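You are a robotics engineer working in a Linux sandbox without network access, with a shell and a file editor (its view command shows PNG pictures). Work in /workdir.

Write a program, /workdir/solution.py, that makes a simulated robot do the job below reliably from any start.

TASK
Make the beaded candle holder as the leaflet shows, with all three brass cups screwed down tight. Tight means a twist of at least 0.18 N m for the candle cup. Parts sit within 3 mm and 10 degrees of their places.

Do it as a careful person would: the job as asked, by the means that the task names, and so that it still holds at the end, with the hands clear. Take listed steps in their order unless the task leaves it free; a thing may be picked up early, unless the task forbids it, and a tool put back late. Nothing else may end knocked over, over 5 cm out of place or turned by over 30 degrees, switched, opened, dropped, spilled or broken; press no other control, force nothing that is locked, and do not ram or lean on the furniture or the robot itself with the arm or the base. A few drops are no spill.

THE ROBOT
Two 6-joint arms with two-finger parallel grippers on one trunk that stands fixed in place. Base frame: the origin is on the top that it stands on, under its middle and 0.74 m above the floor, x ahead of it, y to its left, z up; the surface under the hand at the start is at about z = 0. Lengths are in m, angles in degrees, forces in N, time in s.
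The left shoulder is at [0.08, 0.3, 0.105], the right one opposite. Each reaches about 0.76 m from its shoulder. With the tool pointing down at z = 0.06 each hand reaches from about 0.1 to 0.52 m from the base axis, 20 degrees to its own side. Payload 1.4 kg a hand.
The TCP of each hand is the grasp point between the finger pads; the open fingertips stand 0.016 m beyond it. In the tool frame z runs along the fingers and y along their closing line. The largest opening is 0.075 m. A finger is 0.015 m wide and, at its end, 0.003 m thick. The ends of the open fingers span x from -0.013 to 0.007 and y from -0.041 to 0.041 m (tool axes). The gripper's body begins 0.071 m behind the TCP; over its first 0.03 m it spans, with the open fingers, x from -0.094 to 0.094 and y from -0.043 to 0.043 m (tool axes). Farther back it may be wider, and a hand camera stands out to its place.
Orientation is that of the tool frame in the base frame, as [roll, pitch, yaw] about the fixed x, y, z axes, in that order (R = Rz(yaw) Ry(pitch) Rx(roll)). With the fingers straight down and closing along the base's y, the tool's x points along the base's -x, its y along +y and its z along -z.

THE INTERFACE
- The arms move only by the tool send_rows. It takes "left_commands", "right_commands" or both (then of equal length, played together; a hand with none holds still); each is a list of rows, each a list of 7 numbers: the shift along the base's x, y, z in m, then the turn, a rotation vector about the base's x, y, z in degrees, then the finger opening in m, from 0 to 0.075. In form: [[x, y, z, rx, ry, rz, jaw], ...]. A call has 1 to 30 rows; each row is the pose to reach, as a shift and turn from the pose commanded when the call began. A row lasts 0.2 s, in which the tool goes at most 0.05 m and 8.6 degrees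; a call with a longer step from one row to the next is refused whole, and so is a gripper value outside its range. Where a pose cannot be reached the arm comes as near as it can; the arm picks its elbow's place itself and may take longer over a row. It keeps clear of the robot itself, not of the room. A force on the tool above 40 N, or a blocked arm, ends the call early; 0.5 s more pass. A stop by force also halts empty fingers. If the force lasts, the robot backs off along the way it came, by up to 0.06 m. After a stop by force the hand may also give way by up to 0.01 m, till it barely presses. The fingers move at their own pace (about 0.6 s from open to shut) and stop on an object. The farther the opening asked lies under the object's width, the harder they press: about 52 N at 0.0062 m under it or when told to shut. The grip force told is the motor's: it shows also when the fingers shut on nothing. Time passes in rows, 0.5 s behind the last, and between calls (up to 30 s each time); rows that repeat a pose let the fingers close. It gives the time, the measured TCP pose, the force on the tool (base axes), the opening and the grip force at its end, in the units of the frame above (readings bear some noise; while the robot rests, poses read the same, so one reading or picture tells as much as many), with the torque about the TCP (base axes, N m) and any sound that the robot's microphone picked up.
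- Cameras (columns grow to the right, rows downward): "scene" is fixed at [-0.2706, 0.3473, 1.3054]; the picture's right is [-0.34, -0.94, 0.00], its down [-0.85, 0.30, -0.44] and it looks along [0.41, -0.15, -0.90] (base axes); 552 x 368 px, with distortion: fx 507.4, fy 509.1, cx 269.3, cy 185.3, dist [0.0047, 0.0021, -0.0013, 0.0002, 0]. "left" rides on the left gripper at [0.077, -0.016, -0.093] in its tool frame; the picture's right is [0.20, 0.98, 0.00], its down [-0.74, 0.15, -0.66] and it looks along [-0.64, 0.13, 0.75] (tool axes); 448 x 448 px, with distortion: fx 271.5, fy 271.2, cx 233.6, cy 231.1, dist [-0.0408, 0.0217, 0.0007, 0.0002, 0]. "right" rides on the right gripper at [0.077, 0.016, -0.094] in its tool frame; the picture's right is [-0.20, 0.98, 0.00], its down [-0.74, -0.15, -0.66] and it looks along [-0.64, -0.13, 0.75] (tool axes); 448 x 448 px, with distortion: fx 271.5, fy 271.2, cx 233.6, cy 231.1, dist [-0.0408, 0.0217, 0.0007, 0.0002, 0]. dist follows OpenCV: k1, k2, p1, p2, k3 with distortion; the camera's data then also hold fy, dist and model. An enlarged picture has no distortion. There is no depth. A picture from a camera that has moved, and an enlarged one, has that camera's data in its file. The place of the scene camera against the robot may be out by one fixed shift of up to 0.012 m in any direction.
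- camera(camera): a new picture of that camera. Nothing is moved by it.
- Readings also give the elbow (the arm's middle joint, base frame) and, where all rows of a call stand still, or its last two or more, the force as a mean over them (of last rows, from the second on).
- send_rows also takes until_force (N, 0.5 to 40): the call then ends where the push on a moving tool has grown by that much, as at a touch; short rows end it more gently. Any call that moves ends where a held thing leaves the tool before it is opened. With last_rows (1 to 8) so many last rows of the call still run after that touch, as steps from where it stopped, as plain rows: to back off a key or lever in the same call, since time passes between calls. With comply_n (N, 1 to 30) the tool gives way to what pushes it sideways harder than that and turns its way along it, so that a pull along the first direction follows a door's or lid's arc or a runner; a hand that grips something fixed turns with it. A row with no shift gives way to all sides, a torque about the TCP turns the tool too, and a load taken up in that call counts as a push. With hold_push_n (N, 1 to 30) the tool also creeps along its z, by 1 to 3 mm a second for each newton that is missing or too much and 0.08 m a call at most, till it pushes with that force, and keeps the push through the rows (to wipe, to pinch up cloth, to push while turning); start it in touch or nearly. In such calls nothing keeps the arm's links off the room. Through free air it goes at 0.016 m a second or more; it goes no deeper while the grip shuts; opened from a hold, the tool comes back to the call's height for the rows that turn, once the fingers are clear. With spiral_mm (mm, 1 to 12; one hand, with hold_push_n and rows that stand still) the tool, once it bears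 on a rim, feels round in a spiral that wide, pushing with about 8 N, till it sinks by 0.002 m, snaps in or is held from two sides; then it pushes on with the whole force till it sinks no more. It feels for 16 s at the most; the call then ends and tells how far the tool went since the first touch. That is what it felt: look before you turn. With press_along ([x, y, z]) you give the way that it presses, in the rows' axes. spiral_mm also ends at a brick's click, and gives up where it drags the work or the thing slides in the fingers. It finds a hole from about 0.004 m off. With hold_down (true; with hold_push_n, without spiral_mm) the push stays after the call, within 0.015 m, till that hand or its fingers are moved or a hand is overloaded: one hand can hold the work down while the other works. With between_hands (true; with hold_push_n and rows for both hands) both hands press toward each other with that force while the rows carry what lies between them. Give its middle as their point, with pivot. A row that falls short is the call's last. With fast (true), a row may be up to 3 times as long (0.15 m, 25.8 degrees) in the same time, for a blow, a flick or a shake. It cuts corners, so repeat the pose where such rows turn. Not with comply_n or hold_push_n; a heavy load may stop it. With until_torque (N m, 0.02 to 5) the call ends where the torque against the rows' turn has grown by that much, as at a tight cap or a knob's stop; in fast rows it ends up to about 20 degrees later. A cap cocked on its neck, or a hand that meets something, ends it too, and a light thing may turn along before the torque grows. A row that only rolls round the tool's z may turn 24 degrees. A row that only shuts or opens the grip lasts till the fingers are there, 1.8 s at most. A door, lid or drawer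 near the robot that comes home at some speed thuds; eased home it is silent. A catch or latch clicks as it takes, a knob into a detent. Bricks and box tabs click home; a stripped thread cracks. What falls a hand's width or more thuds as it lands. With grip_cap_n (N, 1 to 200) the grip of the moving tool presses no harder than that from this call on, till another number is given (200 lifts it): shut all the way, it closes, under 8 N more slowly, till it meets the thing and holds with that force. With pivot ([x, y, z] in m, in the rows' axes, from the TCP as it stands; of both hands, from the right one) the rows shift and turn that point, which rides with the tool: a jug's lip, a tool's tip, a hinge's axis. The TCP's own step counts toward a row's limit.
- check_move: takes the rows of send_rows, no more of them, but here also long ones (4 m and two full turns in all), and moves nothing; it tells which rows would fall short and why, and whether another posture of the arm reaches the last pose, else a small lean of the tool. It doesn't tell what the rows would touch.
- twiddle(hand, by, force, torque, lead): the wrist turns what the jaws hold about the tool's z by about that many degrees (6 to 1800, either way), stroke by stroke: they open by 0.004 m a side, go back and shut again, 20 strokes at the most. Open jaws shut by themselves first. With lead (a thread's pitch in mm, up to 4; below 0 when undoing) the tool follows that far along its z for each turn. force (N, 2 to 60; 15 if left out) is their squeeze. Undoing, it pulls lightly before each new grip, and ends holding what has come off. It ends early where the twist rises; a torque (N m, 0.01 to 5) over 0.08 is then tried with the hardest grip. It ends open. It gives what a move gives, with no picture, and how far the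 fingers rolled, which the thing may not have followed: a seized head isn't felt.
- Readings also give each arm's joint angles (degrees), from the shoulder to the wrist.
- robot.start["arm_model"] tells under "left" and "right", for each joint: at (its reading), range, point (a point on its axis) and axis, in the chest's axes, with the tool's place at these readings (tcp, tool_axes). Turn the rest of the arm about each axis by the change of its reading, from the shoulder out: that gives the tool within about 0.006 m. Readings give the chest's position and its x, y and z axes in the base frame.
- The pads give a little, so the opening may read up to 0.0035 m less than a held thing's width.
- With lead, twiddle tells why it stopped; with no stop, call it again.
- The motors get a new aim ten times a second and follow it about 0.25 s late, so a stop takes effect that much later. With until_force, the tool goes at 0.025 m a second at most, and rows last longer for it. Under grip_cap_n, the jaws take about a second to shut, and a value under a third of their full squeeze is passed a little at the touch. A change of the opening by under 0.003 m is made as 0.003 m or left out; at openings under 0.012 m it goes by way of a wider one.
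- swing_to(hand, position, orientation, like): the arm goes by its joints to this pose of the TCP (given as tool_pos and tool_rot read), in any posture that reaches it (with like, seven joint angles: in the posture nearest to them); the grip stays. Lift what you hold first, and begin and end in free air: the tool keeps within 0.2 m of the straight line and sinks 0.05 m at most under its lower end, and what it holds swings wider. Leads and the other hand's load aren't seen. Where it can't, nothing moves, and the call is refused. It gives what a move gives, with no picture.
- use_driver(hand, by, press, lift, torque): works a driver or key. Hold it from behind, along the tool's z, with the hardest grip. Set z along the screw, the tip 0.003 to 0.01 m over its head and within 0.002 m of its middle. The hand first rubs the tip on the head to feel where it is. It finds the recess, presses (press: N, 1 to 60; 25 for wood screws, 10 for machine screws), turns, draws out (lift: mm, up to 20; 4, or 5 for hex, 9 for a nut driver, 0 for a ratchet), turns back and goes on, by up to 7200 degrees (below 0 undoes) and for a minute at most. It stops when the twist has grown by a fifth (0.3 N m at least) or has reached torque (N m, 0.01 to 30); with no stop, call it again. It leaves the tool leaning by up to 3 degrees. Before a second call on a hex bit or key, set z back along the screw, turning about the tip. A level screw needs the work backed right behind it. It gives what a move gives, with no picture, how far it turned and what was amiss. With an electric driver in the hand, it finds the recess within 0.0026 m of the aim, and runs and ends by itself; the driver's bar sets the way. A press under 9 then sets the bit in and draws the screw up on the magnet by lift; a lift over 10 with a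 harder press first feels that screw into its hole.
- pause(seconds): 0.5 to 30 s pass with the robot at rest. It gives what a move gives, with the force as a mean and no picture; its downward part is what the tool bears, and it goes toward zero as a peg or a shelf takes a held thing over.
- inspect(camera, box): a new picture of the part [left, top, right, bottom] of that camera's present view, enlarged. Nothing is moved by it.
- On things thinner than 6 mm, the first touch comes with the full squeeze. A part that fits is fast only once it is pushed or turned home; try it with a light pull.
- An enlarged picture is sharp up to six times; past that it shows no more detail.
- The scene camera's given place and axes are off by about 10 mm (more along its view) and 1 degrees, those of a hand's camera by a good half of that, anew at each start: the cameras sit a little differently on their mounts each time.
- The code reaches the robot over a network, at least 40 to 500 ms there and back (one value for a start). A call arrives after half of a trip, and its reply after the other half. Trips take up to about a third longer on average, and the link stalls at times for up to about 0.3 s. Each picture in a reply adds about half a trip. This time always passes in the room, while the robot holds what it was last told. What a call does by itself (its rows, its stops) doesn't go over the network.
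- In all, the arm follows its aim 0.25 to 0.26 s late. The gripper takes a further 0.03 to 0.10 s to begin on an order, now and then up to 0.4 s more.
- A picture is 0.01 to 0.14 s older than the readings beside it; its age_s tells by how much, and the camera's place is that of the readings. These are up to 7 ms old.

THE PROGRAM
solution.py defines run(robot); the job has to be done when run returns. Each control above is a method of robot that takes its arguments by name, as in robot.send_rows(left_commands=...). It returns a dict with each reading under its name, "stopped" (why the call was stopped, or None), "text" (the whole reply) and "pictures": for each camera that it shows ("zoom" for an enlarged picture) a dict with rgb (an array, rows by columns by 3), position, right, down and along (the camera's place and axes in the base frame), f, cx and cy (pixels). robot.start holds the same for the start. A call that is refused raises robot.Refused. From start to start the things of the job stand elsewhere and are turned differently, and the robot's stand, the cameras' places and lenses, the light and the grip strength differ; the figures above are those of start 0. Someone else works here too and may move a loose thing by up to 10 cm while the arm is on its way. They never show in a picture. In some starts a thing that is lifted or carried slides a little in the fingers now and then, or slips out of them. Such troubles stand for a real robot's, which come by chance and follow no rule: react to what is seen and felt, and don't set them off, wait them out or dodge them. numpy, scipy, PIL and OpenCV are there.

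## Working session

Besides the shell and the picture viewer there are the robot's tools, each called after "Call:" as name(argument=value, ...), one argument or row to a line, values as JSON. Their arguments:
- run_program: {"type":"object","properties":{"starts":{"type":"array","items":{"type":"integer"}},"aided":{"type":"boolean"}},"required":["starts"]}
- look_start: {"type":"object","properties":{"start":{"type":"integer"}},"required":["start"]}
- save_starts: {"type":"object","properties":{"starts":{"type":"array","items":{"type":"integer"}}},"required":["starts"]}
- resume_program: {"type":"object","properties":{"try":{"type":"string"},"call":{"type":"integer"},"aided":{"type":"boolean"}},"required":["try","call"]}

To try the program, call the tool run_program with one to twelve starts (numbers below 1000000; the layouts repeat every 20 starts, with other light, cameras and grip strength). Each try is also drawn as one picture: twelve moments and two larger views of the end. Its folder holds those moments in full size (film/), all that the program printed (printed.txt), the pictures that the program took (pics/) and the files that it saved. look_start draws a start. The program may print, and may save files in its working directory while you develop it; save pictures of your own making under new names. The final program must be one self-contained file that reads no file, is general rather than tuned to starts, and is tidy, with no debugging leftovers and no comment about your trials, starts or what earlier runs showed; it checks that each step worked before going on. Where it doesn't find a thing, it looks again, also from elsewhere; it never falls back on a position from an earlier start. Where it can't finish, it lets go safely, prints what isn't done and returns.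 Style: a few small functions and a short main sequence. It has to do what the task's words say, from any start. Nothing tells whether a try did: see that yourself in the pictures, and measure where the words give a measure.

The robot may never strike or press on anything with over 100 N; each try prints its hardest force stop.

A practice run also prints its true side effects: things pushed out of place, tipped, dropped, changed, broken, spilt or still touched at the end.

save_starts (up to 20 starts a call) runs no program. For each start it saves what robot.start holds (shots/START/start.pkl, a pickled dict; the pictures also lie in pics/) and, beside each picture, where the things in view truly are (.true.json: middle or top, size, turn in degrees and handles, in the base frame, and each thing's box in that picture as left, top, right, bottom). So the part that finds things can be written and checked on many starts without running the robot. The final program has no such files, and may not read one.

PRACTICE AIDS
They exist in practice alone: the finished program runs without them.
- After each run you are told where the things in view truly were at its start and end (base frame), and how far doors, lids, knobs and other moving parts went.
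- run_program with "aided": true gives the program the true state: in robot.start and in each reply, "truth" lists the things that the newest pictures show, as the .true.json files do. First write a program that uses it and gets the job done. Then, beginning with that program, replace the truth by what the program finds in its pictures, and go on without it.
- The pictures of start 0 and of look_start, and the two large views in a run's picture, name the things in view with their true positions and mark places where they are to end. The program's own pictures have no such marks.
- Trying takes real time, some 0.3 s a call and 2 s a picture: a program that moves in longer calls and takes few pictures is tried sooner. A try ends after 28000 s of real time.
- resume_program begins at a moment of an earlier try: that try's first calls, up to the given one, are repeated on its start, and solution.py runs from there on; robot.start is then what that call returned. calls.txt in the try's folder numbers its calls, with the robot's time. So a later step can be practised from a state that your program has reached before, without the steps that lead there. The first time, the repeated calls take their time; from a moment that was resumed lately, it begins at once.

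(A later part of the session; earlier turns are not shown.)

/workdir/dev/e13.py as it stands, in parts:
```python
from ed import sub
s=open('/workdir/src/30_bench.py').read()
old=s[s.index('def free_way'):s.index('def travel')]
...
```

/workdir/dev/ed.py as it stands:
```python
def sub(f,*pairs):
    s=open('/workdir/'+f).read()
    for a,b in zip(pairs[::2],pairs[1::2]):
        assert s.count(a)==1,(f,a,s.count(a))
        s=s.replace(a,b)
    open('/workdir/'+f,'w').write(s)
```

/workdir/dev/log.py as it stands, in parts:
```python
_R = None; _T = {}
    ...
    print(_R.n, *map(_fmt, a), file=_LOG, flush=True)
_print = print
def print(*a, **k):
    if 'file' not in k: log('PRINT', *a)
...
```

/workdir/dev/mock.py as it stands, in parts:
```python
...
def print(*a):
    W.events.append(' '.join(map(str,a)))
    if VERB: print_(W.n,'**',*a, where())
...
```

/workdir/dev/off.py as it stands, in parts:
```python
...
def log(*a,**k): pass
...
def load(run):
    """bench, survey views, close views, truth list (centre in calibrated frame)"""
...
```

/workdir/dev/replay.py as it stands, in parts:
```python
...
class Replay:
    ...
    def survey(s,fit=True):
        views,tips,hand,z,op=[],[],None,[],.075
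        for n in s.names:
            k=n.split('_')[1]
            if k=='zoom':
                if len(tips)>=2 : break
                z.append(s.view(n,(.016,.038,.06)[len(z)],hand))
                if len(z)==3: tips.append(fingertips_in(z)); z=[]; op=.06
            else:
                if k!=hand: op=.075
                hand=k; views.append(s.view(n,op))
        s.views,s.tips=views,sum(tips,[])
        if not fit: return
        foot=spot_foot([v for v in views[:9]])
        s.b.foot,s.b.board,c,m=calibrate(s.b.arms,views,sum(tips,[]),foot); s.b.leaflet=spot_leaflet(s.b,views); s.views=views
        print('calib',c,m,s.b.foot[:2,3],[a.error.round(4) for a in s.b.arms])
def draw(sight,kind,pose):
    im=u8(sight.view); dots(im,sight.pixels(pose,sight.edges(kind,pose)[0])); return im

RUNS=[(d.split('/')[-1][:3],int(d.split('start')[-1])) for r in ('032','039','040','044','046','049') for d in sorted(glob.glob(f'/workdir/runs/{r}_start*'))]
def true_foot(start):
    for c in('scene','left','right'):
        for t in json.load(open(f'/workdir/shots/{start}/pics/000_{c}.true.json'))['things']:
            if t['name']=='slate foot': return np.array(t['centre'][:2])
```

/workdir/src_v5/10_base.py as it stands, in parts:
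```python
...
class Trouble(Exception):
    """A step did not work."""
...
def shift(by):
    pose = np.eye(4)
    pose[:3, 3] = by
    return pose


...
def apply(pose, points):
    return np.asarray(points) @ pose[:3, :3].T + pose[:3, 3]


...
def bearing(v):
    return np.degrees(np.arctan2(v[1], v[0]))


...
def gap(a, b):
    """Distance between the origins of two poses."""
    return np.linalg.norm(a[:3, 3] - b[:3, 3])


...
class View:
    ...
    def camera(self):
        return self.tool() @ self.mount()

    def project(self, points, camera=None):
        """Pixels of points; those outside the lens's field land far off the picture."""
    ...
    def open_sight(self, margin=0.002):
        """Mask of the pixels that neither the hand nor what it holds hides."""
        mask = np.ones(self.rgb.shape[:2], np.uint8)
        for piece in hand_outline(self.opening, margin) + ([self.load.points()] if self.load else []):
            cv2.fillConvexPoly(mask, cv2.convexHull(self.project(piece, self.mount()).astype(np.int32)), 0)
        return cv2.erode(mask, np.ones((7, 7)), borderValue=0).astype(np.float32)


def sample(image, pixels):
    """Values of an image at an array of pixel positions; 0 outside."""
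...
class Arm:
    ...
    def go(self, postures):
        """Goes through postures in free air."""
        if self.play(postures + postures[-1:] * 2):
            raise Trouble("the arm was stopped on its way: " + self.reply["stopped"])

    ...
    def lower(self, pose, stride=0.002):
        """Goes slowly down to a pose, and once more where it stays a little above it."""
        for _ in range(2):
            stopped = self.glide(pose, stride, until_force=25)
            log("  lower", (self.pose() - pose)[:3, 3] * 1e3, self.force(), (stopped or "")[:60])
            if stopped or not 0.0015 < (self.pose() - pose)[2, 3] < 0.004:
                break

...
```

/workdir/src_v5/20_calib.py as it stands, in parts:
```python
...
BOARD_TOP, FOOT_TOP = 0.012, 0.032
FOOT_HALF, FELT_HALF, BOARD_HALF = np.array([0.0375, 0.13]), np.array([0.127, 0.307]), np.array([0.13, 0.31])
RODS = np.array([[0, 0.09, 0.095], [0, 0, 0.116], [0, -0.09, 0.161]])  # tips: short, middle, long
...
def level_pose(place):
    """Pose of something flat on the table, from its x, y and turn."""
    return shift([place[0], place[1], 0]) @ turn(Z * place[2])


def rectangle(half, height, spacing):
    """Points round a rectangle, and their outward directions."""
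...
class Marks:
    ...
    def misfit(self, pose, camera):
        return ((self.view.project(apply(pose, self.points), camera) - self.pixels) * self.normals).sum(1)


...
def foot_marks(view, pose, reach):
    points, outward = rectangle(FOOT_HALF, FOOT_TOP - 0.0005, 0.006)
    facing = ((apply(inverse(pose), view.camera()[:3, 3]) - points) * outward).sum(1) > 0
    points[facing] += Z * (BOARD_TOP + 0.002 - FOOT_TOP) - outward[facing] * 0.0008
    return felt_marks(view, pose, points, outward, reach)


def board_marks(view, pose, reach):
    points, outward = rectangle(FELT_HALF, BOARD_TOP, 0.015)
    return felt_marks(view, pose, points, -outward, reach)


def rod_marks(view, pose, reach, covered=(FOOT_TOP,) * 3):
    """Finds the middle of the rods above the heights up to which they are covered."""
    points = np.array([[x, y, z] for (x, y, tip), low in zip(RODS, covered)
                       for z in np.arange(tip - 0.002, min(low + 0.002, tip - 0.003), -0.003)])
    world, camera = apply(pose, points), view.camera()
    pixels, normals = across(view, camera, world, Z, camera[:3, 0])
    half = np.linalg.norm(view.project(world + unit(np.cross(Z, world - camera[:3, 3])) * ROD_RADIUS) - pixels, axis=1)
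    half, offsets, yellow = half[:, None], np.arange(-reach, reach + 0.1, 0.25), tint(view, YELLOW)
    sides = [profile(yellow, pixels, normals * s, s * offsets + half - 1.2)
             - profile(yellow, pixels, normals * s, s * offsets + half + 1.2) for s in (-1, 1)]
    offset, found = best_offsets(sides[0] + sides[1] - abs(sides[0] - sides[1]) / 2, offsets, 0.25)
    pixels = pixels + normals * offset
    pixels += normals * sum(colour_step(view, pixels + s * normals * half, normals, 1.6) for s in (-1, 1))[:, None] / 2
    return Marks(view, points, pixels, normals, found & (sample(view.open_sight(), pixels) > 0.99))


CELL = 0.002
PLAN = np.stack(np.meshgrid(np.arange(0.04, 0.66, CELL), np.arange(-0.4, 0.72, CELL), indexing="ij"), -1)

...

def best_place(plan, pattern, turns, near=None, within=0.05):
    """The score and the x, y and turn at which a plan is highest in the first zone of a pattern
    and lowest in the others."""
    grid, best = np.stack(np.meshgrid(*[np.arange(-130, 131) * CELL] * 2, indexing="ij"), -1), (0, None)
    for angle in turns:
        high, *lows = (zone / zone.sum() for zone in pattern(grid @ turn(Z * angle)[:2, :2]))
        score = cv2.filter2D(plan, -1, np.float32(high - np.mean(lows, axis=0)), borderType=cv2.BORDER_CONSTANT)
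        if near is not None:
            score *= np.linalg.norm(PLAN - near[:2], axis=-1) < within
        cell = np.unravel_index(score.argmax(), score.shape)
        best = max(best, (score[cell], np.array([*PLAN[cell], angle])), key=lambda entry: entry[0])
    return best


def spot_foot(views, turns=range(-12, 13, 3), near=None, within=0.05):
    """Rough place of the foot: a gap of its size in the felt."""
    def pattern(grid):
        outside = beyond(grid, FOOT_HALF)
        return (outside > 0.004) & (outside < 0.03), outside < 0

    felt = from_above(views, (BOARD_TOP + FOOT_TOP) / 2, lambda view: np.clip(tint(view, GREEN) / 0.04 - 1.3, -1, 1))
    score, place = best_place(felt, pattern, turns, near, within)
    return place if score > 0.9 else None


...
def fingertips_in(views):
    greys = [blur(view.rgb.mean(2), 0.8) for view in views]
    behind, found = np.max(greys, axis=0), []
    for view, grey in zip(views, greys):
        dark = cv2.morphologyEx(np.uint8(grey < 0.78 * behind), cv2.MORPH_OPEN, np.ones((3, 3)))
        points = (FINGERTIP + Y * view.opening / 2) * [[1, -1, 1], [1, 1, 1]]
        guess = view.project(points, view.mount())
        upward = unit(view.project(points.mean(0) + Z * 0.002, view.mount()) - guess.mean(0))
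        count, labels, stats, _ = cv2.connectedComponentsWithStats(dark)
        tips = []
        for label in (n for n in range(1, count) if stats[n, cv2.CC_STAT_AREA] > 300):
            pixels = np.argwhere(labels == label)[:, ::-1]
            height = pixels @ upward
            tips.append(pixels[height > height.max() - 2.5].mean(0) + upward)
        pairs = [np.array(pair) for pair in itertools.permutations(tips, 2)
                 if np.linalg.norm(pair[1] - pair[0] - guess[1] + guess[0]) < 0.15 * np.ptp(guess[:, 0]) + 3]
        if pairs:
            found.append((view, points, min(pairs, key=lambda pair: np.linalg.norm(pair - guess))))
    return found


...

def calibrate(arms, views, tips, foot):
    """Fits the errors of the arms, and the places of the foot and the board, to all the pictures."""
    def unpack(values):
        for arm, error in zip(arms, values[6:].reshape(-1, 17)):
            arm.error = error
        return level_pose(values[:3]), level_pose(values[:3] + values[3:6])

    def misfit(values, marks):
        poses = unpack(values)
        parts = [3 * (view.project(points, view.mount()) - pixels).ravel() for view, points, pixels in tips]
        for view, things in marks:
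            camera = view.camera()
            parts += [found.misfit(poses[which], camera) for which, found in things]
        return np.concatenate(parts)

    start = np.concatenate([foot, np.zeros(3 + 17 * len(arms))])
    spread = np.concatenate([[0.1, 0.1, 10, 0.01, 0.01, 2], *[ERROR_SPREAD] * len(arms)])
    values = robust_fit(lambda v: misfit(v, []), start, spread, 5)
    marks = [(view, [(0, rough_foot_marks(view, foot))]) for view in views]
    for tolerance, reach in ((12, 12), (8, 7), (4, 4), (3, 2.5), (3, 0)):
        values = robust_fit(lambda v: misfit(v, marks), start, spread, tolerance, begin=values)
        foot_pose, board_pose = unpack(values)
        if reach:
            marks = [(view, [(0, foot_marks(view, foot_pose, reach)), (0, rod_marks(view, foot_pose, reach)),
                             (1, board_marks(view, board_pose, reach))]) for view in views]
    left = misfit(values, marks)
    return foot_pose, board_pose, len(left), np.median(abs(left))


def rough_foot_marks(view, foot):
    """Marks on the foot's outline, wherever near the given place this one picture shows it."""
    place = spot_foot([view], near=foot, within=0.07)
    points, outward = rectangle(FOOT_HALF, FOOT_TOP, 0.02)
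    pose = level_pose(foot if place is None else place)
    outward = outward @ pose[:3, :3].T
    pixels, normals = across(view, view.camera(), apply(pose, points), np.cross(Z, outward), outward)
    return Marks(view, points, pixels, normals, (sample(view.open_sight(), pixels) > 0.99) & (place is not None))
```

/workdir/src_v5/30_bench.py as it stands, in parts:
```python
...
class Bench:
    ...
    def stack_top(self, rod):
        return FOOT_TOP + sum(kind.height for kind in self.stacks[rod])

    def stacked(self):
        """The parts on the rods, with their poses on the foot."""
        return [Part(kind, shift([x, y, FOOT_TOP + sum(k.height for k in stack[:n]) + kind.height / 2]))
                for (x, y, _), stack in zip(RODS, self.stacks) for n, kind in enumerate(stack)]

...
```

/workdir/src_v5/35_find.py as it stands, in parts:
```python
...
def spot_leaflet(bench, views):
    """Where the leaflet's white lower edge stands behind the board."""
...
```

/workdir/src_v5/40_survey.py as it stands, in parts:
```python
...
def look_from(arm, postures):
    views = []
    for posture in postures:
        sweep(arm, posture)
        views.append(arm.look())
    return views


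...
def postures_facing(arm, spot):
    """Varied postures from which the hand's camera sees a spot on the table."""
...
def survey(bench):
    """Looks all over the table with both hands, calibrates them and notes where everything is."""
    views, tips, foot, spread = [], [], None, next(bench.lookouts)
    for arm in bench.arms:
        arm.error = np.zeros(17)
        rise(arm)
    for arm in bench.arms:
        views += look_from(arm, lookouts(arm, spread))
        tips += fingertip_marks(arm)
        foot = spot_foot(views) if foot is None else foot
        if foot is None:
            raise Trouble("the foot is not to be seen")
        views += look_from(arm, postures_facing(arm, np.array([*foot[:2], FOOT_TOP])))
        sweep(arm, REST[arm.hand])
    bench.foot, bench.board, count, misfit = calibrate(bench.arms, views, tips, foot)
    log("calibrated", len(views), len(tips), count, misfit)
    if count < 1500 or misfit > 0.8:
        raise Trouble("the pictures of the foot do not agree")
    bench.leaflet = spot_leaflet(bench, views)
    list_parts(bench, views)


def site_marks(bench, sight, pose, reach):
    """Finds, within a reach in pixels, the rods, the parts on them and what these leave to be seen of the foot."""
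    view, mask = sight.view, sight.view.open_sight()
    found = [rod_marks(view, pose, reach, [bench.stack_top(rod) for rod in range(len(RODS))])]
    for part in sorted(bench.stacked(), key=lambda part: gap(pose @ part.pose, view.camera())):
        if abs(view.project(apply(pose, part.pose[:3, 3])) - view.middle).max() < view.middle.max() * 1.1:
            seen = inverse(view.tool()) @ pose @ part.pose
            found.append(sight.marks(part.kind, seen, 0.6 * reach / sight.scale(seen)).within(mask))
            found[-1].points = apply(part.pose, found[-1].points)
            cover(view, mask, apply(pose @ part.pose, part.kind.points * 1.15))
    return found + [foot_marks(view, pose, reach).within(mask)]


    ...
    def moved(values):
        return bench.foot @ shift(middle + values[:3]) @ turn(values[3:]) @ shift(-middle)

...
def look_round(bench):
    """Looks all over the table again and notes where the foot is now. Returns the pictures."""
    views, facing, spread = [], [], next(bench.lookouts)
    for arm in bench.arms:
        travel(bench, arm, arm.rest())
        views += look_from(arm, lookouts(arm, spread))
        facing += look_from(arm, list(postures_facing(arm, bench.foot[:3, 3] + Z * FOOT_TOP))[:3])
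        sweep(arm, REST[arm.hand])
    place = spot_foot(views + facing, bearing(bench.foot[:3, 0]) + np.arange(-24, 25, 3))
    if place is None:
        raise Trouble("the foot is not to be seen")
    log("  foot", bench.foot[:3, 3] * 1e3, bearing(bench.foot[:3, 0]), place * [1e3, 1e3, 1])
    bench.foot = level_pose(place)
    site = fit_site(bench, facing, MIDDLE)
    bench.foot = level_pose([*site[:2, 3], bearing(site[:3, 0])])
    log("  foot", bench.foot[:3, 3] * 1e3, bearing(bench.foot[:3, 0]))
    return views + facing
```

```bash
cd /workdir/dev; python - <<'EOF'
from ed import sub
sub('src/20_calib.py',
'0.15 * np.ptp(guess[:, 0]) + 3','0.28 * np.ptp(guess[:, 0]) + 3',
'''def rod_marks(view, pose, reach, covered=(FOOT_TOP,) * 3):
    """Finds the middle of the rods above the heights up to which they are covered."""
    points = np.array([[x, y, z] for (x, y, tip), low in zip(RODS, covered)
                       for z in np.arange(tip - 0.002, min(low + 0.002, tip - 0.003), -0.003)])
''','''def rod_points(covered=(FOOT_TOP,) * 3):
    """Points along the rods, above the heights up to which they are covered."""
    return np.array([[x, y, z] for (x, y, tip), low in zip(RODS, covered)
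                     for z in np.arange(tip - 0.002, min(low + 0.002, tip - 0.003), -0.003)])


def rod_marks(view, pose, points, reach):
    """Finds the middle of the rods at the given points."""
''',
'''CELL = 0.002
''','''def share_of_rods(views, pose, points):
    """The share of those points on the rods that should be in sight at which the pictures show a rod."""
    shown = expected = 0
    for view in views:
        shown += (abs(rod_marks(view, pose, points, 2.5).misfit(pose, view.camera())) < 1.5).sum()
        expected += (sample(view.open_sight(), view.project(apply(pose, points))) > 0.99).sum()
    return shown / expected if expected else 1


CELL = 0.002
''',
'''def spot_foot(views, turns=range(-12, 13, 3), near=None, within=0.05):
    """Rough place of the foot: a gap of its size in the felt."""
''','''def spot_foot(views, turns=range(-12, 13, 3), near=None):
    """How clearly the pictures show a gap of the foot's size in the felt, and its rough place."""
''',
'''    score, place = best_place(felt, pattern, turns, near, within)
    return place if score > 0.9 else None
''','''    return best_place(felt, pattern, turns, near, 0.07)


def find_foot(views, turns=range(-12, 13, 3)):
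    clearness, place = spot_foot(views, turns)
    if clearness < 0.6:
        raise Trouble("the foot is not to be seen")
    return place
''',
'def calibrate(arms, views, tips, foot):','def calibrate(arms, views, tips):',
'''    start = np.concatenate([foot, np.zeros(3 + 17 * len(arms))])
''','''    rough = {arm: find_foot([view for view in views if view.arm is arm]) for arm in arms}
    start = np.concatenate([np.mean(list(rough.values()), axis=0), np.zeros(3 + 17 * len(arms))])
''',
'rough_foot_marks(view, foot))]) for view in views]','rough_foot_marks(view, rough[view.arm]))]) for view in views]',
'''            marks = [(view, [(0, foot_marks(view, foot_pose, reach)), (0, rod_marks(view, foot_pose, reach)),
                             (1, board_marks(view, board_pose, reach))]) for view in views]
    left = misfit(values, marks)
    return foot_pose, board_pose, len(left), np.median(abs(left))
''','''            marks = [(view, [(0, foot_marks(view, foot_pose, reach)),
                             (0, rod_marks(view, foot_pose, rod_points(), reach)),
                             (1, board_marks(view, board_pose, reach))]) for view in views]
    return foot_pose, board_pose
''',
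'''    place = spot_foot([view], near=foot, within=0.07)
    points, outward = rectangle(FOOT_HALF, FOOT_TOP, 0.02)
    pose = level_pose(foot if place is None else place)
''','''    clearness, place = spot_foot([view], near=foot)
    points, outward = rectangle(FOOT_HALF, FOOT_TOP, 0.02)
    pose = level_pose(place if clearness else foot)
''',
'> 0.99) & (place is not None))','> 0.99) & (clearness > 0.9))',
'def best_place(plan, pattern, turns, near=None, within=0.05):','def best_place(plan, pattern, turns, near, within):',
)
sub('src/40_survey.py',
'views, tips, foot, spread = [], [], None, next(bench.lookouts)','views, tips, spread = [], [], next(bench.lookouts)',
'''        foot = spot_foot(views) if foot is None else foot
        if foot is None:
            raise Trouble("the foot is not to be seen")
        views += look_from(arm, postures_facing(arm, np.array([*foot[:2], FOOT_TOP])))
''','''        foot = find_foot([view for view in views if view.arm is bench.arms[0]])
        views += look_from(arm, postures_facing(arm, np.array([*foot[:2], FOOT_TOP])))
''',
'''    bench.foot, bench.board, count, misfit = calibrate(bench.arms, views, tips, foot)
    log("calibrated", len(views), len(tips), count, misfit)
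    if count < 1500 or misfit > 0.8:
        raise Trouble("the pictures of the foot do not agree")
''','''    bench.foot, bench.board = calibrate(bench.arms, views, tips)
    for arm in bench.arms:
        if share_of_rods([view for view in views if view.arm is arm], bench.foot, rod_points()) < 0.6:
            raise Trouble(f"the {arm.hand} hand's pictures of the rods do not agree")
''',
'rod_marks(view, pose, reach, [bench.stack_top(rod) for rod in range(len(RODS))])','rod_marks(view, pose, bench.bare_rods(), reach)',
'''    place = spot_foot(views + facing, bearing(bench.foot[:3, 0]) + np.arange(-24, 25, 3))
    if place is None:
        raise Trouble("the foot is not to be seen")
''','''    place = find_foot(views + facing, bearing(bench.foot[:3, 0]) + np.arange(-24, 25, 3))
''')
sub('src/30_bench.py','''    def stacked(self):
''','''    def bare_rods(self):
        return rod_points([self.stack_top(rod) for rod in range(len(RODS))])

    def stacked(self):
''')
EOF
sed -n '/^def look_round/,$p' ../src/40_survey.py
python - <<'EOF'
s=open('/workdir/dev/replay.py').read()
a=s.index("        foot=spot_foot([v"); b=s.index("def draw")
s=s[:a]+"        s.b.foot,s.b.board=calibrate(s.b.arms,views,s.tips); s.b.leaflet=spot_leaflet(s.b,views)\n"+s[b:]
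open('/workdir/dev/replay.py','w').write(s)
EOF
cat > t67.py <<'EOF'
"""stress the calibration: python t67.py PART SEED SCALE"""
from replay import *
out={}; K=float(sys.argv[3])
for run_,start in RUNS[int(sys.argv[1])::2]:
    R=Replay(run_,start); R.survey(False); b=R.b; V=R.views; rng=np.random.default_rng(start+1000*int(sys.argv[2])); T=true_foot(start)
    for a in b.arms:
        dq=rng.normal(0,1,6)*[.5,.6,.7,3,1.5,3]*K
        for v in V+[t[0] for t in R.tips]:
            if v.arm is a: v.q=v.q+dq
    s0,first=spot_foot(V[:9]); own=[spot_foot([v for v in V if v.arm is a]) for a in b.arms]
    try: b.foot,b.board=calibrate(b.arms,V,R.tips)
    except Trouble as e: print(start,'TROUBLE',e,[o[0] for o in own]); continue
    sh=[share_of_rods([v for v in V if v.arm is a],b.foot,rod_points()) for a in b.arms]
    print(start,'BAD' if min(sh)<.6 else 'ok','%.2f %.2f'%tuple(sh),'first %.2f'%s0,((first[:2]-T)*1e3).round(),'own',*['%.2f %s'%(o[0],((o[1][:2]-T)*1e3).round()) for o in own],'fit',((b.foot[:2,3]-T)*1e3).round(),len(R.tips),flush=True)
    out[start]=(b.foot,b.board,spot_leaflet(b,V),[a.error for a in b.arms])
if K==0: pickle.dump(out,open(f'/tmp/cal{sys.argv[1]}.pkl','wb'))
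EOF
cat > s67.py <<'EOF'
import sys,re,numpy as np
L=[l for f in sys.argv[1:] for l in open(f)]; ok=[l for l in L if ' ok ' in l]
print(len(L),'ok',len(ok)); A=np.array([[float(x) for x in re.findall(r'-?\d+\.?\d*',l)] for l in ok])
np.set_printoptions(precision=2,suppress=True,linewidth=170); print(np.percentile(A[:,1:],[0,5,50,95,100],axis=0)); print(*[l for l in L if l not in ok],sep='')
EOF
(python t67.py 0 0 0 > /tmp/b0.txt 2>&1 &  python t67.py 1 0 0 > /tmp/b1.txt 2>&1; wait); python s67.py /tmp/b?.txt; grep '^233' /tmp/b?.txt
```

```text
def look_round(bench):
    """Looks all over the table again and notes where the foot is now. Returns the pictures."""
    views, facing, spread = [], [], next(bench.lookouts)
    for arm in bench.arms:
        travel(bench, arm, arm.rest())
        views += look_from(arm, lookouts(arm, spread))
        facing += look_from(arm, list(postures_facing(arm, bench.foot[:3, 3] + Z * FOOT_TOP))[:3])
        sweep(arm, REST[arm.hand])
    place = find_foot(views + facing, bearing(bench.foot[:3, 0]) + np.arange(-24, 25, 3))
    log("  foot", bench.foot[:3, 3] * 1e3, bearing(bench.foot[:3, 0]), place * [1e3, 1e3, 1])
    bench.foot = level_pose(place)
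    site = fit_site(bench, facing, MIDDLE)
    bench.foot = level_pose([*site[:2, 3], bearing(site[:3, 0])])
    log("  foot", bench.foot[:3, 3] * 1e3, bearing(bench.foot[:3, 0]))
    return views + facing
66 ok 66
[[  0.95   0.84   1.03 -15.   -89.     1.27 -15.   -37.     1.04 -17.   -25.   -13.    -4.     5.  ]
 [  0.95   0.87   1.07  -9.   -34.     1.31  -8.5  -29.     1.15 -14.5  -20.5  -11.75  -2.     6.  ]
 [  0.99   0.94   1.38   3.    -5.     1.56   4.    -7.     1.36   5.    -4.    -1.5    1.     6.  ]
 [  1.     1.     1.75  37.    11.     1.78  28.5   10.5    1.57  12.5   32.5    6.     5.75   6.  ]
 [  1.01   1.     1.81  45.    21.     1.81  35.    23.     1.62  21.    39.     9.     6.     6.  ]]

/tmp/b0.txt:233 ok 1.00 0.98 first 1.06 [ 45. -89.] own 1.38 [ 29. -37.] 1.33 [-15. -11.] fit [-6. -1.] 6
```

```bash
cd /workdir/dev; time (python t67.py 0 1 1 > /tmp/b0.txt 2>&1 &  python t67.py 1 1 1 > /tmp/b1.txt 2>&1; wait); python s67.py /tmp/b?.txt
```

```text
66 ok 66
[[   0.95    0.85    0.7   -47.   -131.      1.06  -43.    -69.      0.85  -57.   -101.    -14.     -4.      5.  ]
 [   0.96    0.87    0.85  -38.    -48.5     1.12  -36.    -43.      0.97  -36.5   -59.    -11.     -3.      6.  ]
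 [   0.99    0.94    1.29    8.     -4.      1.48    7.     -7.      1.29    7.     -1.     -2.      1.      6.  ]
 [   1.      1.      1.65   50.     29.5     1.72   44.5    26.5     1.51   38.5    47.5     6.      7.      6.  ]
 [   1.01    1.      1.71  267.     33.      1.76   81.     35.      1.63   81.     67.      9.      9.      6.  ]]

real	8m33.510s
user	16m12.995s
sys	0m3.145s
```

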